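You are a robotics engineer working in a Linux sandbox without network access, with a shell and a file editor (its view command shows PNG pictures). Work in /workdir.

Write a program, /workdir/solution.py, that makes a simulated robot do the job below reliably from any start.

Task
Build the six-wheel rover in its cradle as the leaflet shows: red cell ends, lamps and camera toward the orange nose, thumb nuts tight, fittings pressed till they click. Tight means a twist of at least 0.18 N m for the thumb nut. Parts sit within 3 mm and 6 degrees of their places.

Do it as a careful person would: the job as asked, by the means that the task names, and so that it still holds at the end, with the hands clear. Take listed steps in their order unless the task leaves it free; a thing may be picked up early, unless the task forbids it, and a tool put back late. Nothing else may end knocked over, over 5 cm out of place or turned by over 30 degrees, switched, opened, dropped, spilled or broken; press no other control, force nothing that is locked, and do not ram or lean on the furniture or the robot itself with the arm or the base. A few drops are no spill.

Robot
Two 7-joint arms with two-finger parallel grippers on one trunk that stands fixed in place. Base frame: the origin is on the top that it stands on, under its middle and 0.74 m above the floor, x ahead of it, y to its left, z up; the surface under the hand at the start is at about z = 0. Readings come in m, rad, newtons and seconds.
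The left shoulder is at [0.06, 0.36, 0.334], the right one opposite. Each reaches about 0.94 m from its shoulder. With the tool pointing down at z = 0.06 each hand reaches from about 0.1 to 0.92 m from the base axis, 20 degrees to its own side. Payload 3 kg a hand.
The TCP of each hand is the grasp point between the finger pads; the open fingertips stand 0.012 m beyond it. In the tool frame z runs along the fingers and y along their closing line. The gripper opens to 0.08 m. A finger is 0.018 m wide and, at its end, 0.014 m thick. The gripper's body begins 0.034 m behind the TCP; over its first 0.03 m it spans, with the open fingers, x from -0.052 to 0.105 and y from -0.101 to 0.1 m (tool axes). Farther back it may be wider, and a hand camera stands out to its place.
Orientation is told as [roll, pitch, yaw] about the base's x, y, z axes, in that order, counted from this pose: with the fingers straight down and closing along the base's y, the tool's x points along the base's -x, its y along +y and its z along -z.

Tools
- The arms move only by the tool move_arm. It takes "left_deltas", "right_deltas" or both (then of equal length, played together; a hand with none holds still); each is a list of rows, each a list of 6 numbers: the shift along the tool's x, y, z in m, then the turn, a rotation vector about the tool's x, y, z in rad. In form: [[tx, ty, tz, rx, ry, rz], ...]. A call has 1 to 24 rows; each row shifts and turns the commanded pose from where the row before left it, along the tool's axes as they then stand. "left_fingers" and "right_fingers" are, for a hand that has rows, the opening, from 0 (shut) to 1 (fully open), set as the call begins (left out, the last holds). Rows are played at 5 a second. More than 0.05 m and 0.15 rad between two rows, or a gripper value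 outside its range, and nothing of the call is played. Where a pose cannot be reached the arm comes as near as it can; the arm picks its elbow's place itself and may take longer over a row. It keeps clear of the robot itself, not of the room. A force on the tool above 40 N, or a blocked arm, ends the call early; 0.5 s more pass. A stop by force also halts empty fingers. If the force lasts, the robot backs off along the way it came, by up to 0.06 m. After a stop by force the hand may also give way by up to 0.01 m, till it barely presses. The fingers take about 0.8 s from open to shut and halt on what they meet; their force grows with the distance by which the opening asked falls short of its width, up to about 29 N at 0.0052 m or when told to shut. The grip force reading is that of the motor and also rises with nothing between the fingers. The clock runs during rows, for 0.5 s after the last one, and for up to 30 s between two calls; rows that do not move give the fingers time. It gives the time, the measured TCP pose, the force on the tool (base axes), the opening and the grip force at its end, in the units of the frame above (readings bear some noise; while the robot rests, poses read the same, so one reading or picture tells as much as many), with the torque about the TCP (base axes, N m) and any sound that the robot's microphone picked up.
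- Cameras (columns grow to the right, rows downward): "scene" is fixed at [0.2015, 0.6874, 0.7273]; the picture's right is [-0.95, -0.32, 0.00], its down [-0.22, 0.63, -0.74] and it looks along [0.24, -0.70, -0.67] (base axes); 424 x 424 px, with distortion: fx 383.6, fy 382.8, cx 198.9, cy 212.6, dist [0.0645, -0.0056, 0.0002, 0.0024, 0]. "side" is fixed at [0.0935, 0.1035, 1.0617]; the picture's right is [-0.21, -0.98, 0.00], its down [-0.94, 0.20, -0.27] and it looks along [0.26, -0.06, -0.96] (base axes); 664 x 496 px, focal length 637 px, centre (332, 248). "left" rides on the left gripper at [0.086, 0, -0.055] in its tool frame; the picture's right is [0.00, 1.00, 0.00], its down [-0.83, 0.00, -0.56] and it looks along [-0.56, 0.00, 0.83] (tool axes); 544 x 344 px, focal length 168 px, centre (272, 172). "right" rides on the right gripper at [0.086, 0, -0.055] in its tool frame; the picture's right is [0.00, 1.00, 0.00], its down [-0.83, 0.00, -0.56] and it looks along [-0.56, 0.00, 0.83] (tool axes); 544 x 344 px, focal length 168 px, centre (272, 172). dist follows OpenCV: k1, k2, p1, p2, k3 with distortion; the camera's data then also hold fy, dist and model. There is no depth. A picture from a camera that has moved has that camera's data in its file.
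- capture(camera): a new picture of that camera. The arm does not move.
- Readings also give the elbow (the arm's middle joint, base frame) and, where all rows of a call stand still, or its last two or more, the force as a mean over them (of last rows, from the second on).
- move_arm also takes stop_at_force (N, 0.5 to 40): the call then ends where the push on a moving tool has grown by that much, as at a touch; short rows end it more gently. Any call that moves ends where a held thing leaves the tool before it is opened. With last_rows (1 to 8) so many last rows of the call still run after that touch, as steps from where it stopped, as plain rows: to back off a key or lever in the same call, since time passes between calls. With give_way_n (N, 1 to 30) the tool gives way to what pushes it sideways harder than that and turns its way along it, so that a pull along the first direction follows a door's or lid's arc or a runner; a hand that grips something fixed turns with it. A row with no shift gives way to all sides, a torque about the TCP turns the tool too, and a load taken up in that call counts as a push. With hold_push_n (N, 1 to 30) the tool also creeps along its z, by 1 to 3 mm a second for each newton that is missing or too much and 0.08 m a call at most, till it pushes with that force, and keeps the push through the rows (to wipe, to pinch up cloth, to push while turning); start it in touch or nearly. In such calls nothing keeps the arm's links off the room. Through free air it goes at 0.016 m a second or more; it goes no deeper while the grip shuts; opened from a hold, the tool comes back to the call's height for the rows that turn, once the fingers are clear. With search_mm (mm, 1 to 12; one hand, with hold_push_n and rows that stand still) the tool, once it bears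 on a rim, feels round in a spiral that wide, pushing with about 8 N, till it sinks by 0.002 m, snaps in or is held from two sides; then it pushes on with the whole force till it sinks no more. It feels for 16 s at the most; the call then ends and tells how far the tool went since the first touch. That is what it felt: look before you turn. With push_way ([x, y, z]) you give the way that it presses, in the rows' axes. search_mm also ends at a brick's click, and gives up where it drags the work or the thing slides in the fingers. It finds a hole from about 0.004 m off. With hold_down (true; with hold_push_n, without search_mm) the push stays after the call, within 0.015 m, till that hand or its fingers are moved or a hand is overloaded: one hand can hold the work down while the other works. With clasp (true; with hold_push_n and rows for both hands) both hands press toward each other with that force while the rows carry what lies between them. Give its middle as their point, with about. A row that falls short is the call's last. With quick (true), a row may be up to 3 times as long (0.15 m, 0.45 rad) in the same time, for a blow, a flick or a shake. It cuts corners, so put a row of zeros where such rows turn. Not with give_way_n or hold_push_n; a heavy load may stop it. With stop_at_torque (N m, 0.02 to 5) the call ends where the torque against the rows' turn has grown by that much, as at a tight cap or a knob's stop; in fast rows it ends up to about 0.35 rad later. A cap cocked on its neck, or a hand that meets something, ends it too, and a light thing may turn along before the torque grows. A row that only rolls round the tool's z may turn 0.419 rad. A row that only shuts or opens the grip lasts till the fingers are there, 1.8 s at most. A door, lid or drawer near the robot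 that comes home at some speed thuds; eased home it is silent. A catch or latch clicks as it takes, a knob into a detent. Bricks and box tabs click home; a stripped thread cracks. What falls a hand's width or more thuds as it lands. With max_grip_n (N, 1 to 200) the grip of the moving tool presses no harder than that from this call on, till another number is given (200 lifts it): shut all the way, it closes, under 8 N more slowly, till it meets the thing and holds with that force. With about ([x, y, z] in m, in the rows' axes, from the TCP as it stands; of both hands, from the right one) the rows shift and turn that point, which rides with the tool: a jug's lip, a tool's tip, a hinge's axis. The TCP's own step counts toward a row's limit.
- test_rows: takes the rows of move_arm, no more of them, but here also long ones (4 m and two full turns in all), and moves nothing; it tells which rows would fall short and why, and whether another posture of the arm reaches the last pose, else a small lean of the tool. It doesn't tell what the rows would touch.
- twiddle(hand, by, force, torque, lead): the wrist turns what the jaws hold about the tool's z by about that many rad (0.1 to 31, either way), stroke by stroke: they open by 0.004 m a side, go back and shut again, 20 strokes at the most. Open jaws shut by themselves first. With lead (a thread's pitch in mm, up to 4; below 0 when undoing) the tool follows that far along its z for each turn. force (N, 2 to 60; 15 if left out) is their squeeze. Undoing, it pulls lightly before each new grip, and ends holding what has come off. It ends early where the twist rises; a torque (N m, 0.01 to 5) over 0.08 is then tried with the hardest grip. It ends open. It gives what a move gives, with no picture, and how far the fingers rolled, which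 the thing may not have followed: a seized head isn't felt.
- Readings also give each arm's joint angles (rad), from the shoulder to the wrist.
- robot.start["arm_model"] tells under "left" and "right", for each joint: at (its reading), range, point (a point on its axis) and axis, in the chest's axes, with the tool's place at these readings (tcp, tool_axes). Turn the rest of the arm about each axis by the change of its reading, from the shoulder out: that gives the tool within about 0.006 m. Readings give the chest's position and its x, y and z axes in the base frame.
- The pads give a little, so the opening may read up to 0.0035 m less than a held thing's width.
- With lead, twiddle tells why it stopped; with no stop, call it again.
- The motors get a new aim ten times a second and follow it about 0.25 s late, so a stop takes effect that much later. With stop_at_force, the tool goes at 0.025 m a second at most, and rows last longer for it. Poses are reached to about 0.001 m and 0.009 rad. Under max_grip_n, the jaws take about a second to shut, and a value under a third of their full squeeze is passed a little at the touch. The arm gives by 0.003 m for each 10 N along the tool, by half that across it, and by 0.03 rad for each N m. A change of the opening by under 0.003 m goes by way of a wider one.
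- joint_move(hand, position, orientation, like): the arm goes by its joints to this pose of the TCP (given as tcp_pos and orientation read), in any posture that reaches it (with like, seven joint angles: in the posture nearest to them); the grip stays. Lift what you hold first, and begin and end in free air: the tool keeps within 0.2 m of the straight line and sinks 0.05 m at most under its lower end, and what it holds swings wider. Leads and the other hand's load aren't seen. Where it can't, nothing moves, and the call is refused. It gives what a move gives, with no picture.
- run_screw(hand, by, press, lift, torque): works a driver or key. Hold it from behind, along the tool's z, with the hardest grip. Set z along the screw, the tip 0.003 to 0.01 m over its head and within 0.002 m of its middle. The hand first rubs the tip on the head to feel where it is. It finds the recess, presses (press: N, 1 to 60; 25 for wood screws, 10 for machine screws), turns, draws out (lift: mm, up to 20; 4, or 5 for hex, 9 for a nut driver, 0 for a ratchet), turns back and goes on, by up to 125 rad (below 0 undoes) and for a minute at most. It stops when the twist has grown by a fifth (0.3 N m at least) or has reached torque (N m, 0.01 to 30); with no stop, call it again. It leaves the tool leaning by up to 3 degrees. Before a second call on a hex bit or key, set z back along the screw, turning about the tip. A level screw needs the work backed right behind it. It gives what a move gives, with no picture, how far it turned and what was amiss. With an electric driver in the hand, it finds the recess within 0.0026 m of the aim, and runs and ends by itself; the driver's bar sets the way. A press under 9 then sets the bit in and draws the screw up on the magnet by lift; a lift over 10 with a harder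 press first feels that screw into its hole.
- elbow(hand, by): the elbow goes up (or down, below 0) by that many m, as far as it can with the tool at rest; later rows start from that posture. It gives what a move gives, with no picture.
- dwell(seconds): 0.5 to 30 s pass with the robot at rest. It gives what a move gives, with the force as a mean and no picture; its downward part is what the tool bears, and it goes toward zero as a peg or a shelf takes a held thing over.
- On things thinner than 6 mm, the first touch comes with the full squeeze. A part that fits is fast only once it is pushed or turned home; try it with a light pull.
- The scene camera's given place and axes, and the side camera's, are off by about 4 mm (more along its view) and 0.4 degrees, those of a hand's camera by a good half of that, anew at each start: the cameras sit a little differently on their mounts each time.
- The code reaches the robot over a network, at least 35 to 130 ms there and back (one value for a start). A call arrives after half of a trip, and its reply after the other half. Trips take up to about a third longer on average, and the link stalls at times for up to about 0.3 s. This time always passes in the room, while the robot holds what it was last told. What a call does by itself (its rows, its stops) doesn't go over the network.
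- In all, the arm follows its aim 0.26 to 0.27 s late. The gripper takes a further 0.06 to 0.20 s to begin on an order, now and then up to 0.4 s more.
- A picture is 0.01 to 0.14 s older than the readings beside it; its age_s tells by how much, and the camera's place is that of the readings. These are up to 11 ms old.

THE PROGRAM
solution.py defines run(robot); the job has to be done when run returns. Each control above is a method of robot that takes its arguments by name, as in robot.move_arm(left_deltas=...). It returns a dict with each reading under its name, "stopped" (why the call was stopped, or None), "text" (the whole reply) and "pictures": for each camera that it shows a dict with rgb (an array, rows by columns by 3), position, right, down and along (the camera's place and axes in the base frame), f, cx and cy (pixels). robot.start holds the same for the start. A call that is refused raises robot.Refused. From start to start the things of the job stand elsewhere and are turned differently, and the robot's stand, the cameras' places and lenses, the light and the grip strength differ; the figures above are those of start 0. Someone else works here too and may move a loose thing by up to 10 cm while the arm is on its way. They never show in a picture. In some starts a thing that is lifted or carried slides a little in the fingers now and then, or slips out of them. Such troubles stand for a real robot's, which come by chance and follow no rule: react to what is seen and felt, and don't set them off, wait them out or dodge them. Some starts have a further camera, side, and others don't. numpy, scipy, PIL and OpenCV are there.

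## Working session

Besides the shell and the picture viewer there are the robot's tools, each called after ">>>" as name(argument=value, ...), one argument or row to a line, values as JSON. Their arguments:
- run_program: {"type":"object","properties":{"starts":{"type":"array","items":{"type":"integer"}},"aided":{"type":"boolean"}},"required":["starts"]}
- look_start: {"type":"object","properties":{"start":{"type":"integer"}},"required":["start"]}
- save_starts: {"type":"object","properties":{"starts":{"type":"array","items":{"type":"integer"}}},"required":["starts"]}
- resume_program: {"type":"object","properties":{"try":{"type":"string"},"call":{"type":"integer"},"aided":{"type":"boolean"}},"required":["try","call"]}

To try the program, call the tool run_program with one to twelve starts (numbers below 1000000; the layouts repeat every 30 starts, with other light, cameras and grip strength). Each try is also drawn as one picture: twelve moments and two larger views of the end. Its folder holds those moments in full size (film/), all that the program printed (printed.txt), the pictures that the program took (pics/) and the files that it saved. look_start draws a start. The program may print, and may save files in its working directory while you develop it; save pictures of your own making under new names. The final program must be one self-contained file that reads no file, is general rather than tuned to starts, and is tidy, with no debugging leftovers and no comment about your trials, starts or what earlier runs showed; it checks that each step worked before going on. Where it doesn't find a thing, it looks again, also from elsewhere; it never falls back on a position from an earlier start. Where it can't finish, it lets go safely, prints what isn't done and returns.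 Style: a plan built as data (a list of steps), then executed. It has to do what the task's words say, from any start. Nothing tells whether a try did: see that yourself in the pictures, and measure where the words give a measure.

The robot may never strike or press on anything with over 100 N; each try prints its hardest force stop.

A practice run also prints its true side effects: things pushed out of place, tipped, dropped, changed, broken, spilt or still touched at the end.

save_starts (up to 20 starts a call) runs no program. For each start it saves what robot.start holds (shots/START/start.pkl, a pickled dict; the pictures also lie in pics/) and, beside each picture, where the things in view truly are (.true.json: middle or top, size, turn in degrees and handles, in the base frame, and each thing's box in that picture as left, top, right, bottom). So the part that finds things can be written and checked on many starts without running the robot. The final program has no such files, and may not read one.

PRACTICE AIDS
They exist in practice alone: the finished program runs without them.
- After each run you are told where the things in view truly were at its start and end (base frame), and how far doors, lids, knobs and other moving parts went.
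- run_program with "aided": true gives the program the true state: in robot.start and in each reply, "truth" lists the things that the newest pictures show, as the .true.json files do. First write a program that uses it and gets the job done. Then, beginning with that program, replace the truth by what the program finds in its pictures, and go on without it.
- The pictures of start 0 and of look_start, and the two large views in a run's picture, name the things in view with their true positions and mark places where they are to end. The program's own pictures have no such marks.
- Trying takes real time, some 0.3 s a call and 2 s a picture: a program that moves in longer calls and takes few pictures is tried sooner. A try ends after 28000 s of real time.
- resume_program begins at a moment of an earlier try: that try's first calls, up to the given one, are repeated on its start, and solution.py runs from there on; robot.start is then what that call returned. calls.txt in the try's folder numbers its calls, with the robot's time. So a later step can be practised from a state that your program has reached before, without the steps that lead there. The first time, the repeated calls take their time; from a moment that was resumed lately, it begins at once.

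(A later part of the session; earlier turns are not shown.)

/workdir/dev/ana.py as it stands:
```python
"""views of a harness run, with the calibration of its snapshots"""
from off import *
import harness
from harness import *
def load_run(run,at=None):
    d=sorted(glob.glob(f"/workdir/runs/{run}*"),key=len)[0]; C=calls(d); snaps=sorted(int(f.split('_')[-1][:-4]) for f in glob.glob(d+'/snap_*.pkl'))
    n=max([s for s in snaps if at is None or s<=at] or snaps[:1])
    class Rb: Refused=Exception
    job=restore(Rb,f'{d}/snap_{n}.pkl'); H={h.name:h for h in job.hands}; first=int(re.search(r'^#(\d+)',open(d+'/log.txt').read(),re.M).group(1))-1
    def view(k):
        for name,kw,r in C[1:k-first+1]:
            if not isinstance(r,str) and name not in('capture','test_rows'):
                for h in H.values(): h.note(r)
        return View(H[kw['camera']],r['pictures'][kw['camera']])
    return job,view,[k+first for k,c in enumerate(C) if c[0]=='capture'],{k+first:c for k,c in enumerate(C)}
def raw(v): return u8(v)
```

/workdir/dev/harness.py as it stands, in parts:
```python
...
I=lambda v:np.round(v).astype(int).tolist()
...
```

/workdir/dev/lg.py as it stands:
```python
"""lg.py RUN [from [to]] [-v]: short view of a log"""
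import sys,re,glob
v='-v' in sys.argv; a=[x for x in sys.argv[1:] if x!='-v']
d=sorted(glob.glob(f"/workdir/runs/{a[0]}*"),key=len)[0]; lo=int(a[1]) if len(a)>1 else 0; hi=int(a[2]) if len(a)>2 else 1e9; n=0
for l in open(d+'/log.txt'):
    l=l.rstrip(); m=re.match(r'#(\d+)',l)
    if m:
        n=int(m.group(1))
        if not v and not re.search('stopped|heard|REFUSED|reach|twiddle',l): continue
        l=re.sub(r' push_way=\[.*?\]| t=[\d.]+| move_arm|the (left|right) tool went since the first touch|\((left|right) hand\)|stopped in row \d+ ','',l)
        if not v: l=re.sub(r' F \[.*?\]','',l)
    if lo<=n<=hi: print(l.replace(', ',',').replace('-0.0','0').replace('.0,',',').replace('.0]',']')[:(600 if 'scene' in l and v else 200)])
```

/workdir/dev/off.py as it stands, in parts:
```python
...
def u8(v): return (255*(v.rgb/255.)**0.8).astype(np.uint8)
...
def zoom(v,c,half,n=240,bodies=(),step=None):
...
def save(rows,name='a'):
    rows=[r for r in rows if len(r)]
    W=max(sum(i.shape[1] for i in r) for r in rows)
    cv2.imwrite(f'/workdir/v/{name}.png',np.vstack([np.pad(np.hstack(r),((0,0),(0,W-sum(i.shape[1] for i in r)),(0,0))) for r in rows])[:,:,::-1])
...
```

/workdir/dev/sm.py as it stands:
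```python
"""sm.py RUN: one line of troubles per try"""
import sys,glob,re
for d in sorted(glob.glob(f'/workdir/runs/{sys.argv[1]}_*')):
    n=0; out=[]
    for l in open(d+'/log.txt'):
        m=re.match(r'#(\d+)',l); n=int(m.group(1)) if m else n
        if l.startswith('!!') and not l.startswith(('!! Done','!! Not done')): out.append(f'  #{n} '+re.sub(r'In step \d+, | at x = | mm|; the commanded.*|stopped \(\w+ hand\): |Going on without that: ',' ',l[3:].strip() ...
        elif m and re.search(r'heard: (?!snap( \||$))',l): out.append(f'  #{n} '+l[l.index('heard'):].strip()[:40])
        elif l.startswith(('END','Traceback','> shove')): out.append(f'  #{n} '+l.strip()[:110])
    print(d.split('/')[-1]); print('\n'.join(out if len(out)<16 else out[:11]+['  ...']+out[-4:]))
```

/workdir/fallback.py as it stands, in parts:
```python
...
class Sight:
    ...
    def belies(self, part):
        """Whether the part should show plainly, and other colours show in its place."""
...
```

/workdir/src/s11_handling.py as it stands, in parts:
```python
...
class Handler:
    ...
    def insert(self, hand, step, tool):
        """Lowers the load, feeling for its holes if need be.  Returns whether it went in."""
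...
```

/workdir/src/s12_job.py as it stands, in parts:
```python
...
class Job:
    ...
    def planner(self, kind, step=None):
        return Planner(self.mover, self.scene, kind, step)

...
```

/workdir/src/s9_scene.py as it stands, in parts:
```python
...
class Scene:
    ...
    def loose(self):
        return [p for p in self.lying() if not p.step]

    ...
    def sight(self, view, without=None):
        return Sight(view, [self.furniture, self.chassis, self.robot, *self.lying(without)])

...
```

>>> run_program(
  starts=[2,9,20,0,10,12,13,15],
)

```text
start 2: the program ran to its end; ended at 1482 s after 731 calls; force stops 0; side effects: none; picture: runs/035_start2/film.png
truly, at the start (base frame, m): rover deck middle [0.495, 0.05, 0.036], turned -90.0 degrees; sample canister middle [0.451, -0.136, 0.027], turned -37.0 degrees; green cell middle [0.364, 0.378, 0.019], turned -90.0 degrees; green cell middle [0.231, 0.414, 0.019], turned -7.0 degrees; yellow wheel unit middle [0.214, 0.297, 0.029], turned -114.0 degrees; yellow wheel unit middle [0.234, 0.149, 0.039], turned 161.0 degrees; yellow wheel unit middle [0.655, 0.371, 0.023], turned -150.0 degrees; blue wheel unit middle [0.265, -0.198, 0.039], turned -101.0 degrees; blue wheel unit middle [0.337, -0.225, 0.039], turned -90.0 degrees; blue wheel unit middle [0.272, -0.294, 0.039], turned 90.0 degrees; headlamp bar middle [0.231, 0.033, 0.019], turned -143.0 degrees; rear bumper middle [0.447, 0.207, 0.018], turned -36.0 degrees; thumb nut middle [0.477, 0.355, 0.017], turned 57.0 degrees; thumb nut middle [0.426, 0.361, 0.017], turned 114.0 degrees; camera mast middle [0.5, -0.13, 0.055], turned -90.0 degrees; rover camera middle [0.226, -0.059, 0.021], turned -97.0 degrees
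truly, at the end (base frame, m): rover deck middle [0.349, 0.05, 0.079], turned -90.0 degrees; sample canister middle [0.322, -0.01, 0.083], turned -47.0 degrees; green cell middle [0.35, 0.011, 0.049], turned -90.0 degrees; green cell middle [0.35, 0.091, 0.049], turned -90.0 degrees; yellow wheel unit middle [0.302, 0.121, 0.048], turned -90.0 degrees; yellow wheel unit middle [0.302, -0.019, 0.048], turned -90.0 degrees; yellow wheel unit middle [0.302, 0.051, 0.048], turned -90.0 degrees; blue wheel unit middle [0.397, 0.121, 0.048], turned -90.0 degrees; blue wheel unit middle [0.397, -0.019, 0.048], turned -90.0 degrees; blue wheel unit middle [0.397, 0.051, 0.048], turned -91.0 degrees; headlamp bar middle [0.35, -0.077, 0.057], turned -90.0 degrees; rear bumper middle [0.35, 0.179, 0.056], turned -90.0 degrees; thumb nut middle [0.35, -0.045, 0.074], turned 20.0 degrees; thumb nut middle [0.35, 0.147, 0.074], turned 110.0 degrees; camera mast middle [0.377, -0.012, 0.112], turned 91.0 degrees; rover camera middle [0.377, -0.012, 0.16], turned -90.0 degrees
done 19 troubles 3 t=1482 cpu 111 mem 323

start 9: the program ran to its end; ended at 1618 s after 798 calls; force stops 0; side effects: none; picture: runs/035_start9/film.png
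truly, at the start (base frame, m): rover deck middle [0.495, 0.05, 0.036], turned -90.0 degrees; sample canister middle [0.561, -0.259, 0.017], turned 176.0 degrees; green cell middle [0.269, 0.154, 0.019], turned 34.0 degrees; green cell middle [0.198, 0.394, 0.014], turned 22.0 degrees; yellow wheel unit middle [0.314, 0.253, 0.039], turned -90.0 degrees; yellow wheel unit middle [0.222, 0.271, 0.039], turned 80.0 degrees; yellow wheel unit middle [0.314, 0.397, 0.039], turned -90.0 degrees; blue wheel unit middle [0.461, -0.25, 0.039], turned 86.0 degrees; blue wheel unit middle [0.382, -0.165, 0.039], turned 152.0 degrees; blue wheel unit middle [0.231, -0.171, 0.039], turned -122.0 degrees; headlamp bar middle [0.269, 0.048, 0.019], turned -122.0 degrees; rear bumper middle [0.583, 0.371, 0.008], turned -147.0 degrees; thumb nut middle [0.474, 0.391, 0.017], turned 24.0 degrees; thumb nut middle [0.428, 0.318, 0.017], turned -69.0 degrees; camera mast middle [0.5, -0.13, 0.055], turned -90.0 degrees; rover camera middle [0.201, -0.099, 0.012], turned 180.0 degrees
truly, at the end (base frame, m): rover deck middle [0.35, 0.05, 0.079], turned -90.0 degrees; sample canister middle [0.323, -0.01, 0.083], turned 176.0 degrees; green cell middle [0.35, 0.01, 0.049], turned -90.0 degrees; green cell middle [0.35, 0.09, 0.049], turned -90.0 degrees; yellow wheel unit middle [0.302, 0.12, 0.048], turned -89.0 degrees; yellow wheel unit middle [0.302, -0.02, 0.048], turned -91.0 degrees; yellow wheel unit middle [0.302, 0.05, 0.048], turned -90.0 degrees; blue wheel unit middle [0.397, 0.05, 0.048], turned -90.0 degrees; blue wheel unit middle [0.397, 0.121, 0.048], turned -89.0 degrees; blue wheel unit middle [0.397, -0.02, 0.048], turned -91.0 degrees; headlamp bar middle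 [0.35, -0.078, 0.057], turned -90.0 degrees; rear bumper middle [0.35, 0.178, 0.056], turned -89.0 degrees; thumb nut middle [0.35, 0.146, 0.074], turned 35.0 degrees; thumb nut middle [0.35, -0.046, 0.074], turned -92.0 degrees; camera mast middle [0.378, -0.012, 0.112], turned 90.0 degrees; rover camera middle [0.378, -0.012, 0.16], turned -89.0 degrees
done 19 troubles 10 t=1618 cpu 144 mem 314

start 20: the program ran to its end; ended at 1819 s after 894 calls; force stops 0; side effects: none; picture: runs/035_start20/film.png
truly, at the start (base frame, m): rover deck middle [0.445, 0.1, 0.036], turned -90.0 degrees; sample canister middle [0.136, 0.037, 0.012], turned 101.0 degrees; green cell middle [0.539, 0.338, 0.009], turned -8.0 degrees; green cell middle [0.121, 0.229, 0.009], turned -90.0 degrees; yellow wheel unit middle [0.263, 0.303, 0.039], turned -90.0 degrees; yellow wheel unit middle [0.188, 0.313, 0.039], turned 150.0 degrees; yellow wheel unit middle [0.17, 0.424, 0.039], turned 64.0 degrees; blue wheel unit middle [0.231, -0.09, 0.039], turned -99.0 degrees; blue wheel unit middle [0.443, -0.29, 0.027], turned -136.0 degrees; blue wheel unit middle [0.317, -0.266, 0.039], turned -2.0 degrees; headlamp bar middle [0.328, -0.187, 0.019], turned -177.0 degrees; rear bumper middle [0.159, 0.117, 0.014], turned -46.0 degrees; thumb nut middle [0.446, 0.272, 0.017], turned 1.0 degrees; thumb nut middle [0.446, 0.439, 0.017], turned 32.0 degrees; camera mast middle [0.45, -0.08, 0.055], turned -90.0 degrees; rover camera middle [0.213, -0.262, 0.021], turned 30.0 degrees
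truly, at the end (base frame, m): rover deck middle [0.3, 0.1, 0.079], turned -90.0 degrees; sample canister middle [0.272, 0.041, 0.083], turned -28.0 degrees; green cell middle [0.301, 0.14, 0.049], turned -90.0 degrees; green cell middle [0.3, 0.06, 0.049], turned -90.0 degrees; yellow wheel unit middle [0.252, 0.031, 0.048], turned -91.0 degrees; yellow wheel unit middle [0.253, 0.17, 0.048], turned -90.0 degrees; yellow wheel unit middle [0.253, 0.1, 0.048], turned -91.0 degrees; blue wheel unit middle [0.347, 0.03, 0.048], turned -90.0 degrees; blue wheel unit middle [0.348, 0.17, 0.048], turned -90.0 degrees; blue wheel unit middle [0.348, 0.1, 0.048], turned -90.0 degrees; headlamp bar middle [0.299, -0.028, 0.057], turned -89.0 degrees; rear bumper middle [0.301, 0.228, 0.056], turned -90.0 degrees; thumb nut middle [0.301, 0.196, 0.074], turned -17.0 degrees; thumb nut middle [0.3, 0.004, 0.074], turned -10.0 degrees; camera mast middle [0.327, 0.038, 0.112], turned -90.0 degrees; rover camera middle [0.327, 0.038, 0.16], turned -90.0 degrees
done 19 troubles 6 t=1818 cpu 140 mem 351

start 0: the program ran to its end; ended at 720 s after 497 calls; force stops 0; side effects: none; picture: runs/035_start0/film.png
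truly, at the start (base frame, m): rover deck middle [0.487, 0.009, 0.036], turned -90.0 degrees; sample canister middle [0.509, -0.293, 0.027], turned 164.0 degrees; green cell middle [0.388, 0.318, 0.019], turned 149.0 degrees; green cell middle [0.17, 0.27, 0.009], turned 127.0 degrees; yellow wheel unit middle [0.566, 0.287, 0.026], turned 148.0 degrees; yellow wheel unit middle [0.313, 0.275, 0.039], turned -90.0 degrees; yellow wheel unit middle [0.226, 0.115, 0.029], turned -84.0 degrees; blue wheel unit middle [0.192, -0.062, 0.026], turned -9.0 degrees; blue wheel unit middle [0.399, -0.195, 0.039], turned -178.0 degrees; blue wheel unit middle [0.218, -0.118, 0.029], turned 89.0 degrees; headlamp bar middle [0.244, -0.345, 0.019], turned 39.0 degrees; rear bumper middle [0.276, 0.18, 0.018], turned -60.0 degrees; thumb nut middle [0.471, 0.34, 0.017], turned -23.0 degrees; thumb nut middle [0.375, 0.229, 0.017], turned -10.0 degrees; camera mast middle [0.5, -0.18, 0.055], turned -90.0 degrees; rover camera middle [0.378, -0.336, 0.021], turned 92.0 degrees
truly, at the end (base frame, m): rover deck middle [0.487, 0.009, 0.036], turned -90.0 degrees; sample canister middle [0.509, -0.293, 0.027], turned 164.0 degrees; green cell middle [0.35, 0.04, 0.049], turned -90.0 degrees; green cell middle [0.35, -0.04, 0.049], turned -90.0 degrees; yellow wheel unit middle [0.302, 0.0, 0.048], turned -90.0 degrees; yellow wheel unit middle [0.302, -0.07, 0.048], turned -90.0 degrees; yellow wheel unit middle [0.302, 0.07, 0.048], turned -91.0 degrees; blue wheel unit middle [0.397, 0.0, 0.048], turned -90.0 degrees; blue wheel unit middle [0.397, -0.07, 0.048], turned -89.0 degrees; blue wheel unit middle [0.397, 0.07, 0.048], turned -90.0 degrees; headlamp bar middle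 [0.35, -0.128, 0.057], turned -90.0 degrees; rear bumper middle [0.35, 0.128, 0.056], turned -90.0 degrees; thumb nut middle [0.471, 0.34, 0.017], turned -23.0 degrees; thumb nut middle [0.375, 0.229, 0.017], turned -10.0 degrees; camera mast middle [0.5, -0.18, 0.055], turned -90.0 degrees; rover camera middle [0.378, -0.336, 0.021], turned 92.0 degrees
done 10 troubles 24 t=720 cpu 83 mem 317 Giving up: step 6, deck at x = 0 mm does not succeed.

start 10: the program ran to its end; ended at 1470 s after 715 calls; force stops 0; side effects: none; picture: runs/035_start10/film.png
truly, at the start (base frame, m): rover deck middle [0.495, 0.0, 0.036], turned -90.0 degrees; sample canister middle [0.399, -0.396, 0.017], turned -99.0 degrees; green cell middle [0.463, 0.359, 0.019], turned 26.0 degrees; green cell middle [0.468, 0.279, 0.019], turned 55.0 degrees; yellow wheel unit middle [0.229, 0.26, 0.027], turned -89.0 degrees; yellow wheel unit middle [0.173, 0.181, 0.025], turned -141.0 degrees; yellow wheel unit middle [0.57, 0.353, 0.023], turned 74.0 degrees; blue wheel unit middle [0.149, -0.038, 0.023], turned -40.0 degrees; blue wheel unit middle [0.598, -0.254, 0.023], turned 123.0 degrees; blue wheel unit middle [0.486, -0.327, 0.039], turned -152.0 degrees; headlamp bar middle [0.216, 0.037, 0.017], turned -65.0 degrees; rear bumper middle [0.469, 0.154, 0.018], turned -145.0 degrees; thumb nut middle [0.359, 0.364, 0.017], turned 70.0 degrees; thumb nut middle [0.352, 0.226, 0.017], turned -147.0 degrees; camera mast middle [0.5, -0.18, 0.055], turned -90.0 degrees; rover camera middle [0.567, -0.388, 0.011], turned 53.0 degrees
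truly, at the end (base frame, m): rover deck middle [0.35, 0.001, 0.079], turned -90.0 degrees; sample canister middle [0.322, -0.06, 0.083], turned -105.0 degrees; green cell middle [0.35, 0.04, 0.049], turned -90.0 degrees; green cell middle [0.35, -0.04, 0.049], turned -91.0 degrees; yellow wheel unit middle [0.302, -0.07, 0.048], turned -91.0 degrees; yellow wheel unit middle [0.303, 0.0, 0.048], turned -90.0 degrees; yellow wheel unit middle [0.303, 0.07, 0.048], turned -90.0 degrees; blue wheel unit middle [0.398, 0.0, 0.048], turned -90.0 degrees; blue wheel unit middle [0.398, 0.069, 0.048], turned -92.0 degrees; blue wheel unit middle [0.397, -0.07, 0.048], turned -91.0 degrees; headlamp bar middle [0.35, -0.128, 0.057], turned -90.0 degrees; rear bumper middle [0.351, 0.128, 0.056], turned 89.0 degrees; thumb nut middle [0.351, 0.096, 0.074], turned -49.0 degrees; thumb nut middle [0.35, -0.096, 0.074], turned 97.0 degrees; camera mast middle [0.377, -0.062, 0.112], turned -90.0 degrees; rover camera middle [0.377, -0.062, 0.16], turned -91.0 degrees
done 19 troubles 2 t=1470 cpu 96 mem 318

start 12: the program ran to its end; ended at 1382 s after 671 calls; force stops 0; side effects: none; picture: runs/035_start12/film.png
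truly, at the start (base frame, m): rover deck middle [0.495, -0.05, 0.036], turned -90.0 degrees; sample canister middle [0.375, -0.328, 0.027], turned 84.0 degrees; green cell middle [0.535, 0.311, 0.019], turned 172.0 degrees; green cell middle [0.337, 0.108, 0.019], turned 7.0 degrees; yellow wheel unit middle [0.173, 0.226, 0.023], turned 34.0 degrees; yellow wheel unit middle [0.231, 0.014, 0.039], turned 95.0 degrees; yellow wheel unit middle [0.351, 0.265, 0.039], turned 127.0 degrees; blue wheel unit middle [0.383, -0.394, 0.039], turned 154.0 degrees; blue wheel unit middle [0.178, -0.111, 0.023], turned -107.0 degrees; blue wheel unit middle [0.258, -0.273, 0.039], turned 37.0 degrees; headlamp bar middle [0.425, 0.02, 0.019], turned 0.0 degrees; rear bumper middle [0.455, 0.15, 0.018], turned 12.0 degrees; thumb nut middle [0.272, 0.219, 0.017], turned 61.0 degrees; thumb nut middle [0.262, 0.094, 0.017], turned -23.0 degrees; camera mast middle [0.5, -0.23, 0.055], turned -90.0 degrees; rover camera middle [0.447, -0.333, 0.021], turned -173.0 degrees
truly, at the end (base frame, m): rover deck middle [0.349, -0.051, 0.079], turned -90.0 degrees; sample canister middle [0.322, -0.111, 0.083], turned 96.0 degrees; green cell middle [0.35, -0.01, 0.05], turned -91.0 degrees; green cell middle [0.35, -0.09, 0.049], turned -89.0 degrees; yellow wheel unit middle [0.303, -0.05, 0.048], turned -89.0 degrees; yellow wheel unit middle [0.303, -0.12, 0.048], turned -91.0 degrees; yellow wheel unit middle [0.303, 0.02, 0.048], turned -90.0 degrees; blue wheel unit middle [0.398, 0.02, 0.048], turned -89.0 degrees; blue wheel unit middle [0.398, -0.05, 0.048], turned -90.0 degrees; blue wheel unit middle [0.398, -0.12, 0.048], turned -90.0 degrees; headlamp bar middle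 [0.35, -0.178, 0.057], turned -89.0 degrees; rear bumper middle [0.35, 0.078, 0.056], turned -89.0 degrees; thumb nut middle [0.35, -0.146, 0.074], turned 10.0 degrees; thumb nut middle [0.35, 0.046, 0.074], turned -55.0 degrees; camera mast middle [0.378, -0.113, 0.112], turned -90.0 degrees; rover camera middle [0.378, -0.113, 0.16], turned -90.0 degrees
done 19 troubles 3 t=1382 cpu 99 mem 313

start 13: the program ran to its end; ended at 1156 s after 560 calls; force stops 0; side effects: none; picture: runs/035_start13/film.png
truly, at the start (base frame, m): rover deck middle [0.495, -0.05, 0.036], turned -90.0 degrees; sample canister middle [0.544, -0.289, 0.027], turned 99.0 degrees; green cell middle [0.369, 0.149, 0.019], turned 74.0 degrees; green cell middle [0.508, 0.111, 0.019], turned -45.0 degrees; yellow wheel unit middle [0.27, 0.13, 0.039], turned 93.0 degrees; yellow wheel unit middle [0.365, 0.287, 0.039], turned 139.0 degrees; yellow wheel unit middle [0.177, 0.259, 0.023], turned 45.0 degrees; blue wheel unit middle [0.337, -0.253, 0.039], turned -90.0 degrees; blue wheel unit middle [0.184, -0.168, 0.023], turned -59.0 degrees; blue wheel unit middle [0.405, -0.347, 0.039], turned 99.0 degrees; headlamp bar middle [0.213, -0.033, 0.016], turned 65.0 degrees; rear bumper middle [0.506, 0.262, 0.018], turned -87.0 degrees; thumb nut middle [0.25, 0.312, 0.017], turned -88.0 degrees; thumb nut middle [0.448, 0.25, 0.017], turned 66.0 degrees; camera mast middle [0.5, -0.23, 0.055], turned -90.0 degrees; rover camera middle [0.245, -0.244, 0.021], turned -154.0 degrees
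truly, at the end (base frame, m): rover deck middle [0.35, -0.049, 0.079], turned -90.0 degrees; sample canister middle [0.323, -0.109, 0.083], turned -146.0 degrees; green cell middle [0.35, -0.01, 0.049], turned -91.0 degrees; green cell middle [0.35, -0.09, 0.049], turned -90.0 degrees; yellow wheel unit middle [0.302, 0.02, 0.048], turned -92.0 degrees; yellow wheel unit middle [0.302, -0.12, 0.048], turned -91.0 degrees; yellow wheel unit middle [0.302, -0.05, 0.048], turned -90.0 degrees; blue wheel unit middle [0.397, -0.12, 0.048], turned -90.0 degrees; blue wheel unit middle [0.397, -0.05, 0.048], turned -90.0 degrees; blue wheel unit middle [0.397, 0.02, 0.048], turned -89.0 degrees; headlamp bar middle [0.349, -0.178, 0.057], turned -90.0 degrees; rear bumper middle [0.35, 0.078, 0.056], turned -90.0 degrees; thumb nut middle [0.35, 0.046, 0.074], turned -51.0 degrees; thumb nut middle [0.349, -0.146, 0.074], turned 7.0 degrees; camera mast middle [0.378, -0.111, 0.112], turned -90.0 degrees; rover camera middle [0.378, -0.111, 0.16], turned -90.0 degrees
done 19 troubles 0 t=1156 cpu 77 mem 318

start 15: the program ran to its end; ended at 1182 s after 565 calls; force stops 0; side effects: none; picture: runs/035_start15/film.png
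truly, at the start (base frame, m): rover deck middle [0.495, 0.05, 0.036], turned -90.0 degrees; sample canister middle [0.574, -0.229, 0.017], turned -39.0 degrees; green cell middle [0.571, 0.376, 0.014], turned 22.0 degrees; green cell middle [0.447, 0.364, 0.019], turned 97.0 degrees; yellow wheel unit middle [0.23, 0.294, 0.039], turned 176.0 degrees; yellow wheel unit middle [0.222, 0.401, 0.027], turned -99.0 degrees; yellow wheel unit middle [0.499, 0.218, 0.039], turned 78.0 degrees; blue wheel unit middle [0.492, -0.19, 0.039], turned 77.0 degrees; blue wheel unit middle [0.249, -0.066, 0.039], turned -34.0 degrees; blue wheel unit middle [0.417, -0.23, 0.039], turned -171.0 degrees; headlamp bar middle [0.23, -0.224, 0.019], turned -60.0 degrees; rear bumper middle [0.244, 0.181, 0.018], turned 14.0 degrees; thumb nut middle [0.495, 0.385, 0.017], turned -90.0 degrees; thumb nut middle [0.385, 0.259, 0.017], turned -123.0 degrees; camera mast middle [0.5, -0.13, 0.055], turned -90.0 degrees; rover camera middle [0.279, -0.296, 0.021], turned -3.0 degrees
truly, at the end (base frame, m): rover deck middle [0.35, 0.049, 0.079], turned -90.0 degrees; sample canister middle [0.322, -0.011, 0.083], turned -36.0 degrees; green cell middle [0.35, 0.089, 0.049], turned -90.0 degrees; green cell middle [0.35, 0.009, 0.049], turned -90.0 degrees; yellow wheel unit middle [0.303, -0.021, 0.048], turned -90.0 degrees; yellow wheel unit middle [0.302, 0.049, 0.048], turned -90.0 degrees; yellow wheel unit middle [0.302, 0.119, 0.048], turned -90.0 degrees; blue wheel unit middle [0.397, 0.049, 0.048], turned -91.0 degrees; blue wheel unit middle [0.397, 0.12, 0.048], turned -90.0 degrees; blue wheel unit middle [0.398, -0.02, 0.048], turned -89.0 degrees; headlamp bar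 middle [0.35, -0.079, 0.057], turned -90.0 degrees; rear bumper middle [0.35, 0.177, 0.056], turned -90.0 degrees; thumb nut middle [0.35, 0.145, 0.074], turned -129.0 degrees; thumb nut middle [0.35, -0.047, 0.074], turned -145.0 degrees; camera mast middle [0.378, -0.013, 0.112], turned 90.0 degrees; rover camera middle [0.378, -0.013, 0.16], turned -90.0 degrees
done 19 troubles 0 t=1182 cpu 81 mem 322
```

```bash
cd /workdir; python dev/sm.py 035
```

```text
035_start0
  #67  cell 40 : the right hand was stopped ( the held thing left the tool 
  #167  blue wheel -70 : the left hand was stopped ( the held thing left the tool 
  #225  yellow wheel 70 : things have been moved.
  #343  deck 0 : things have been moved.
  #351  deck 0 : things have been moved.
  #359  deck 0 : things have been moved.
  #367  deck 0 : things have been moved.
  #375  deck 0 : things have been moved.
  #383  deck 0 : things have been moved.
  #391  deck 0 : things have been moved.
  #399  deck 0 : things have been moved.
  ...
  #487  deck 0 : things have been moved.
  #495  deck 0 : things have been moved.
  #495 Giving up: step 6, deck 0  does not succeed.
  #497 END done 10 troubles 24 t=720 cpu 83 mem 317 Giving up: step 6, deck at x = 0 mm does not succeed.
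035_start10
  #103  cell -40 : the right hand was stopped ( the held thing left the tool 
  #482 > shove thumb nut left c=0.92 tilt 33 w=0.0 g=[60, -71, 21] at [-292, 5, 10] up [0. 0. 1.] [72, 0, 0]
  #497 > shove thumb nut right c=0.93 tilt 33 w=0.0 g=[73, 57, 22] at [-286, 10, 10] up [-0.01  0.    1.  ] [72, 0, 0
  #514  thumb nut -96 : things have been moved.
  #715 END done 19 troubles 2 t=1470 cpu 96 mem 318
035_start12
  #58  cell 40 : things have been moved.
  #114  cell -40 : the left hand was stopped: stopped in row 1 (left hand): the held thing left the tool 
  #135  cell -40 : the right hand was stopped: stopped in row 1 (right hand): the held thing left the tool 
  #671 END done 19 troubles 3 t=1382 cpu 99 mem 313
035_start13
  #560 END done 19 troubles 0 t=1156 cpu 77 mem 318
035_start15
  #254 > shove yellow wheel right c=1.56 tilt 17 w=0.0 g=[71, 12, 75] at [-329, -138, 13] up [0.01 0.21 0.98] [28, -1
  #565 END done 19 troubles 0 t=1182 cpu 81 mem 322
035_start2
  #118 > shove cell right c=0.81 tilt 33 w=0.0 g=[25, 71, 78] at [-291, -118, 10] up [ 0.02 -0.1   1.  ] [72, 0, 0]
  #140  cell -40 : things have been moved.
  #523  thumb nut -96 : the thumb nut cannot be brought to its seat in this hold.
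  #552  thumb nut -96 : the thumb nut cannot be brought to its seat in this hold.
  #731 END done 19 troubles 3 t=1482 cpu 111 mem 323
035_start20
  #94 > shove cell left c=3.38 tilt 33 w=0.0 g=[-97, -3, 32] at [-245, 287, 2] up [-0.    0.56  0.83] [0, 48, 0]
  #113  cell -40 : things have been moved.
  #126  cell -40 : the fingers did not get down to the cell.
  #135 > shove cell left c=3.31 tilt 33 w=0.0 g=[-71, -15, 30] at [-240, 262, 0] up [-0.01  0.09  1.  ] [0, 24, 0]
  #346  yellow wheel 0 : things have been moved.
  #362 > shove yellow wheel left c=24.21 tilt 47 w=0.0 g=[53, 129, 49] at [-393, -127, 27] up [-0.02  0.01  1.  ] [-6
  #397 > shove yellow wheel left c=22.93 tilt 47 w=0.0 g=[-38, -100, 31] at [-390, -68, 39] up [-0.99  0.   -0.1 ] [0
  #419  yellow wheel 0 : things have been moved.
  #429 > shove yellow wheel left c=6.06 tilt 33 w=0.0 g=[25, -7, 67] at [-377, -98, 42] up [ 0.96 -0.02 -0.28] [15, -
  #689  canister 60 : the right hand did not arrive (right hand out of reach, approached as far as the arm can: row 1 (row 1: the arm wou
  #707  canister 60 : the left hand did not arrive (left hand out of reach, approached as far as the arm can: row 3 (row 3: the arm would
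  #894 END done 19 troubles 6 t=1818 cpu 140 mem 351
035_start9
  #59  cell 40 : the right hand did not arrive (stopped in row 1 (right hand): the held thing left the tool 
  #99  cell -40 : things have been moved.
  #142 > shove cell right c=7.38 tilt 33 w=0.0 g=[69, 17, 58] at [-320, -177, 6] up [0.16 0.51 0.85] [17, -17, 0]
  #164  cell -40 : things have been moved.
  #188  cell -40 : something is in the way where the yellow wheel was to be put down.
  #214 > shove cell right c=3.71 tilt 33 w=0.0 g=[26, -76, -45] at [-262, -155, 23] up [ 0.16  0.03 -0.99] [72, 0, 0]
  #237  cell -40 : things have been moved.
  #294  blue wheel 70 : things have been moved.
  #300  blue wheel 70 : things have been moved.
  #706  mast 62 : the right hand did not arrive (stopped in row 1 (right hand): the force on the tool changed by as much as was asked 
  #712  mast 62 : something is in the way where the mast was to be put down.
  #742  mast 62 : things have been moved.
  #798 END done 19 troubles 10 t=1618 cpu 144 mem 314
```

```bash
cd /workdir && python dev/lg.py 035_start0 334 360 | cut -c1-200; python dev/lg.py 035_start0 56 72 -v | cut -c1-200
```

```text
  fit seat sup 0.90 [0.4,0.3,0.7,0.1,0.2,0.3]
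  height 0.7
!! Done: step 5,lamp bar at x = 128 mm.
== #335 step 6,deck at x = 0 mm cpu 60
  lose camera [336,28,21] review
  scene + [('camera',[336,29,21])] missing []
!! In step 6,deck at x = 0 mm: things have been moved.
== #343 step 6,deck at x = 0 mm cpu 61
  lose camera [336,29,21] review
  scene + [('camera',[336,28,21])] missing []
!! In step 6,deck at x = 0 mm: things have been moved.
== #351 step 6,deck at x = 0 mm cpu 62
  lose camera [336,28,21] review
  scene + [('camera',[336,29,21])] missing []
!! In step 6,deck at x = 0 mm: things have been moved.
== #359 step 6,deck at x = 0 mm cpu 63
#56 right=1 f=0.275 -> [206,247.5,96.3] F [-0.3,-0.9,-0.2] op 22.5
#57 right=1 -> [205.2,247.3,115.8] F [0.3,-0.4,0.4] op 22.5
#58 joint_move REFUSED it found no way there; nothing moved
#59 right=6 -> [185.1,255.7,93] F [-0.4,-0.4,-0.5] op 22.5
#60 right=2 -> [182.9,254.5,58.7] F [-0.9,-0.4,0] op 22.5
#61 pic 23 right
  fit take sup 0.94 [-0.5,-0.5,0,0,0,-0.2]
#62 right=2 stop_at_force=5.0 -> [181.9,254.6,15] F [0.4,-0.3,-0.3] op 22.5
#63 right=1 f=0.0 -> [181.9,254.1,14.8] F [1.2,0.8,0.4] op 16.8
#64 right=1 stop_at_force=16.0 -> [181.7,253.9,40.6] F [-1,0.3,-0.2] op 16.8
> put right c=0.70 tilt 0 w=18.0 g=[-20,0,3] at [-192,-219,18] up [ 0.  0. -1.]
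#65 right=3 -> [181.3,254.5,92.8] F [1.2,-0.4,-1.1] op 16.8
  route via 1
#66 joint_move  -> [217.8,151.1,113.1] F [0.1,0.2,-0.3] op 0.0
#67 joint_move  -> [211.7,152.3,111.3] F [-1.7,1,-0.1] op 0.0 stopped : the held thing left the tool; the commanded pose is now the measured one
!! In step 2,cell at x = 40 mm: the right hand was stopped (stopped (right hand): the held thing left the tool; the commanded pose is now the measured one).
== #67 step 2,cell at x = 40 mm cpu 36
  lose cell [-270,-180,9] unload
#68 right=1 stop_at_force=16.0 -> [214,151.6,142.4] F [-0.7,-0.5,0.2] op 0.0
#69 joint_move  -> [242.8,201.5,186.4] F [0.3,-0.2,-0.2] op 0.0
#70 pic 24 right
#71 joint_move  -> [152.9,116.3,180.9] F [0.5,0,-0.5] op 0.0
#72 pic 25 right
  scene + [('cell',[-192,-179,9])] missing []
```

```bash
cd /workdir/dev && python lg.py 035_start0 343 351 -v | cut -c1-150; cat > /tmp/w4.py <<'E'
import sys; sys.path.insert(0,'/workdir/dev')
from ana import *
job,view,pics,C=load_run('035_start0',343); sc=job.scene
ks=[k for k in pics if 343<k<=351]; cam=[p for p in sc.parts if p.kind is CAMERA][0]
rows=[]
for k in ks:
    v=view(k); print(k,sc.sight(v).belies(cam),I(v.eye))
    rows.append(zoom(v,cam.middle,70,240,[cam]))
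v=view(ks[0]); v=[view(k) for k in ks if sc.sight(view(k)).belies(cam)][0]
save([[u8(v)],rows])
E
python /tmp/w4.py
```

```text
#343 pic 102 left
  scene + [('camera',[336,29,21])] missing []
!! In step 6,deck at x = 0 mm: things have been moved.
== #343 step 6,deck at x = 0 mm cpu 61
#344 joint_move  -> [502.2,9.3,221.2] F [0,-0.8,1] op 73.6
#345 pic 103 left
#346 joint_move  -> [487.4,86.2,204.7] F [1.2,-0.4,-0.7] op 73.6
#347 pic 104 left
  lose camera [336,29,21] review
#348 joint_move  -> [328.8,-306.4,187] F [0.8,-0.2,-0.1] op 73.6
#349 pic 105 left
#350 joint_move  -> [438.9,-300.3,180.8] F [0.3,-0.4,-0.8] op 73.6
#351 pic 106 left
  scene + [('camera',[336,28,21])] missing []
!! In step 6,deck at x = 0 mm: things have been moved.
== #351 step 6,deck at x = 0 mm cpu 62
345 False [-8, 239, 277]
347 True [-187, 139, 227]
349 False [337, 29, 272]
351 False [251, 177, 203]
```

View /workdir/v/a.png

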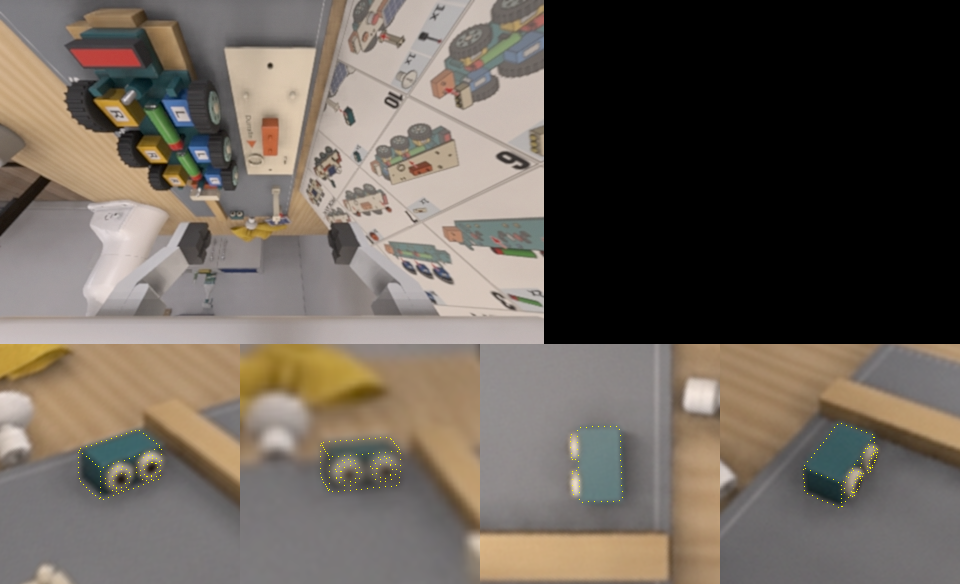

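```bash
cd /workdir && for a in "035_start12 107 114" "035_start12 128 135" "035_start9 50 59" "035_start10 95 103" "035_start0 158 167"; do echo $a; python dev/lg.py $a -v | grep -v "fit \|pic " | cut -c1-150; done; grep -c "left the tool" runs/0[23]*/log.txt | grep -v ":0"
```

```text
035_start12 107 114
#107 joint_move  -> [240.6,-360,563.5] F [-0.7,-0.2,-0.7] op 35.5
  route via 1
#108 joint_move  -> [480.9,307.5,140.4] F [1.2,0.4,0.3] op 36.0
#109 joint_move  -> [561.1,308.1,120.8] F [-0.3,-0.1,-0.1] op 36.0
#110 left=2 stop_at_force=8.0 -> [561.5,309.6,67.9] F [-0.3,-0.2,0.1] op 36.0
#112 left=2 stop_at_force=5.0 -> [545.2,307.9,26.4] F [0,-0.7,0.2] op 36.0
#113 left=1 f=0.0 -> [545.4,307.9,26.6] F [0.4,0,0.6] op 16.8
#114 left=1 stop_at_force=16.0 -> [546.4,307.2,51.7] F [0.1,0.5,0.5] op 0.0 : the held thing left the tool; the commanded pose is now the measured one
!! In step 2,cell at x = -40 mm: the left hand was stopped: stopped in row 1 (left hand): the held thing left the tool; the commanded pose is now the 
== #114 step 2,cell at x = -40 mm cpu 57
  lose cell [-361,185,19] unload
035_start12 128 135
#128 joint_move  -> [549.4,-93,520.1] F [0.1,0.7,0] op 79.6
#129 joint_move  -> [531.2,300.7,172.1] F [-0.5,-0.9,-0.5] op 79.6
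#130 joint_move  -> [531.8,300.3,92.5] F [-0.1,-0.2,-0.1] op 79.6
#131 right=1 stop_at_force=8.0 -> [532.4,300.4,71.3] F [0.3,0.4,-0.5] op 79.6
#133 right=2 stop_at_force=5.0 -> [536.2,306.2,25.8] F [-0.1,-0.5,-0.8] op 79.6
#134 right=1 f=0.0 -> [536.2,306.2,26] F [-0.4,-0.7,-1.1] op 64.2
#135 right=1 stop_at_force=16.0 -> [536.3,307.4,52.2] F [-0.2,-0.4,0.8] op 0.1 : the held thing left the tool; the commanded pose is now the measured 
!! In step 2,cell at x = -40 mm: the right hand was stopped: stopped in row 1 (right hand): the held thing left the tool; the commanded pose is now th
== #135 step 2,cell at x = -40 mm cpu 59
  lose cell [-357,189,18] unload
035_start9 50 59
#50 joint_move  -> [273.6,163.6,115.2] F [-0.7,-0.1,-0.6] op 80.0
  guess cell [-104,-82,19] up [ 0.01 06 -1.  ] m 1.00 s 0.88 lead 999
> take cell right c=0.42 tilt 11 w=18.0 g=[-8,0,18] at [-104,-82,10] up [0.01 0.06 1.  ]
#52 right=1 f=0.45 -> [273.6,163.6,115.2] F [0.7,-0.1,0.3] op 35.8
#53 joint_move  -> [259.4,145.8,93] F [-0.2,0.4,-0.2] op 35.8
#54 right=2 -> [260.9,145.1,73.1] F [0.2,0,-1.3] op 35.8
#56 right=2 stop_at_force=5.0 -> [262.5,149.7,27.7] F [-0.3,0.4,0.2] op 35.8
#57 right=1 f=0.0 -> [262.5,149.7,27.8] F [1,0,1] op 16.8
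#58 right=1 stop_at_force=16.0 -> [261.9,149.2,52.8] F [-0.2,1.5,-0.5] op 0.0
> offer right c=0.11 tilt 10 w=18.0 g=[-7,0,18] at [40,0,40] up [0. 0. 1.]
#59 right=3 -> [261.9,149.8,53.6] F [0.3,0.1,0.1] op 0.0 : the held thing left the tool; the commanded pose is now the measured one
!! In step 2,cell at x = 40 mm: the right hand did not arrive (stopped in row 1 (right hand): the held thing left the tool; the commanded pose is now 
== #59 step 2,cell at x = 40 mm cpu 35
  lose cell [-104,-82,19] unload
035_start10 95 103
#95 right=1 f=0.45 -> [431.9,-232.2,117.1] F [-0.5,0.6,-0.5] op 35.6
#96 joint_move  -> [421.2,-235.7,95] F [0.3,0.7,0.4] op 35.6
#97 right=2 -> [422,-236.3,72] F [-0.4,0.2,-0.1] op 35.6
#99 right=2 stop_at_force=5.0 -> [422,-238.3,28.5] F [0.6,0,0.7] op 35.6
#100 right=1 f=0.0 -> [422,-238.3,28.4] F [0.4,0.6,0.3] op 16.5
#101 right=1 stop_at_force=16.0 -> [421.2,-238.7,52.6] F [0.5,0.2,-0.2] op 16.5
> offer right c=0.05 tilt 0 w=18.0 g=[1,0,0] at [-40,0,58] up [ 0.  0. -1.]
#102 right=3 -> [420.9,-237.9,98.5] F [0.8,0.5,0.1] op 16.5
#103 joint_move  -> [422.2,-233.2,98.3] F [0.1,1,0.3] op 0.0 stopped : the held thing left the tool; the commanded pose is now the measured one
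!! In step 2,cell at x = -40 mm: the right hand was stopped (stopped (right hand): the held thing left the tool; the commanded pose is now the measure
== #103 step 2,cell at x = -40 mm cpu 39
  lose cell [240,71,19] unload
035_start0 158 167
#158 joint_move  -> [229.2,-125.3,127.8] F [-0.8,-0.5,0.2] op 36.3
  guess blue wheel [119,-131,29] up [ 0.16 01  0.99] m 1.00 s 0.86 lead 843
> take blue wheel left c=0.59 tilt 9 w=18.0 g=[0,26,45] at [117,-119,17] up [ 0.16 01  0.99]
#160 left=1 f=0.45 -> [229.3,-125.1,127.4] F [0.4,0.5,0.3] op 36.3
#161 joint_move  -> [203.4,-126.6,106.6] F [0,0,-0.3] op 36.3
#163 left=2 stop_at_force=5.0 -> [203.3,-122.7,61.6] F [0.7,-0.2,0.7] op 36.3
#164 left=1 f=0.0 -> [203.2,-122.7,61.7] F [0.4,0.4,0.3] op 19.3
#165 left=1 stop_at_force=16.0 -> [203.8,-122.2,86.3] F [-0.3,1.1,-0.6] op 19.3
> offer left c=0.39 tilt 0 w=18.0 g=[-1,26,45] at [-70,35,36] up [0. 0. 1.]
#166 left=3 -> [203.4,-121.7,141.1] F [0,0.8,0] op 20.2
#167 joint_move  -> [209.8,-118.1,140.9] F [0.3,0.2,-0.5] op 0.3 stopped : the held thing left the tool; the commanded pose is now the measured one
!! In step 3,blue wheel at x = -70 mm: the left hand was stopped (stopped (left hand): the held thing left the tool; the commanded pose is now the mea
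== #167 step 3,blue wheel at x = -70 mm cpu 47
  lose blue wheel [118,-131,29] unload
runs/023_start11/log.txt:2
runs/024_start11/log.txt:2
runs/028_start0/log.txt:2
runs/028_start1/log.txt:2
runs/030_start1/log.txt:2
runs/035_start0/log.txt:4
runs/035_start10/log.txt:2
runs/035_start12/log.txt:4
runs/035_start9/log.txt:2
```

```bash
cd /workdir/dev && cat > /tmp/w5.py <<'E'
import sys; sys.path.insert(0,'/workdir/dev')
from ana import *
job,view,pics,C=load_run('035_start10',95); sc=job.scene
st=PLAN[1]; pl=job.planner(CELL,st); g=pl.grasps
p=[p for p in sc.loose() if p.kind is CELL][0]
v=(np.abs(g.tools[:,0,2])<0.01)&(np.abs(g.tools[:,0,3])<1)
for k in np.nonzero(v)[0]:
    print(g.tools[k,:3,3].round(1),g.tools[k,:3,2].round(1),g.widths[k].round(1),g.costs[k].round(2),[o[k].round(2) for o in pl.onward.values()])
E
python /tmp/w5.py | head -20; grep -h "^> take" ../runs/035_*/log.txt | awk '{print $3,$4}' | sort | uniq -c
```

```text
[0. 0. 9.] [ 0.  0. -1.] 18.0 0.0 [np.float64(0.18), np.float64(0.42)]
[0. 0. 9.] [ 0.  0. -1.] 18.0 0.0 [np.float64(0.39), np.float64(0.12)]
[ 0.  0. 12.] [ 0.  0. -1.] 18.0 0.07 [np.float64(0.06), np.float64(0.3)]
[ 0.  0. 12.] [ 0.  0. -1.] 18.0 0.07 [np.float64(0.27), np.float64(0.0)]
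[ 0.  0. 15.] [ 0.  0. -1.] 18.0 0.16 [np.float64(0.02), np.float64(0.25)]
[ 0.  0. 15.] [ 0.  0. -1.] 18.0 0.16 [np.float64(0.27), np.float64(0.0)]
[ 0.  0. 18.] [ 0.  0. -1.] 18.0 0.24 [np.float64(0.0), np.float64(0.09)]
[ 0.  0. 18.] [ 0.  0. -1.] 18.0 0.24 [np.float64(0.09), np.float64(0.0)]
[0. 0. 9.] [-0.  0.  1.] 18.0 0.0 [np.float64(0.39), np.float64(0.12)]
[0. 0. 9.] [-0.  0.  1.] 18.0 0.0 [np.float64(0.18), np.float64(0.42)]
[0. 0. 6.] [-0.  0.  1.] 18.0 0.07 [np.float64(0.27), np.float64(0.0)]
[0. 0. 6.] [-0.  0.  1.] 18.0 0.07 [np.float64(0.06), np.float64(0.3)]
[0. 0. 3.] [-0.  0.  1.] 18.0 0.15 [np.float64(0.27), np.float64(0.0)]
[0. 0. 3.] [-0.  0.  1.] 18.0 0.15 [np.float64(0.02), np.float64(0.25)]
[0. 0. 0.] [-0.  0.  1.] 18.0 0.24 [np.float64(0.09), np.float64(0.0)]
[0. 0. 0.] [-0.  0.  1.] 18.0 0.24 [np.float64(0.0), np.float64(0.09)]
[0. 0. 9.] [0. 0. 1.] 64.0 0.4 [np.float64(inf), np.float64(inf)]
[0. 0. 9.] [0. 0. 1.] 64.0 0.4 [np.float64(inf), np.float64(inf)]
[0. 0. 6.] [0. 0. 1.] 64.0 0.4 [np.float64(inf), np.float64(inf)]
[0. 0. 6.] [0. 0. 1.] 64.0 0.4 [np.float64(inf), np.float64(inf)]
     27 blue wheel
      2 bumper left
      8 bumper right
      5 camera left
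      2 camera right
      6 canister left
      4 canister right
     10 cell left
     19 cell right
      5 deck left
      2 deck right
      6 dish left
      1 dish right
     11 lamp bar
      8 mast left
      6 mast right
      7 solar panel
     22 thumb nut
      3 whip left
      4 whip right
     37 yellow wheelTraceback (most recent call last):
  File "/tmp/w5.py", line 8, in <module>
    print(g.tools[k,:3,3].round(1),g.tools[k,:3,2].round(1),g.widths[k].round(1),g.costs[k].round(2),[o[k].round(2) for o in pl.onward.values()])
    ~~~~~^^^^^^^^^^^^^^^^^^^^^^^^^^^^^^^^^^^^^^^^^^^^^^^^^^^^^^^^^^^^^^^^^^^^^^^^^^^^^^^^^^^^^^^^^^^^^^^^^^^^^^^^^^^^^^^^^^^^^^^^^^^^^^^^^^^^^^^^
BrokenPipeError: [Errno 32] Broken pipe
```

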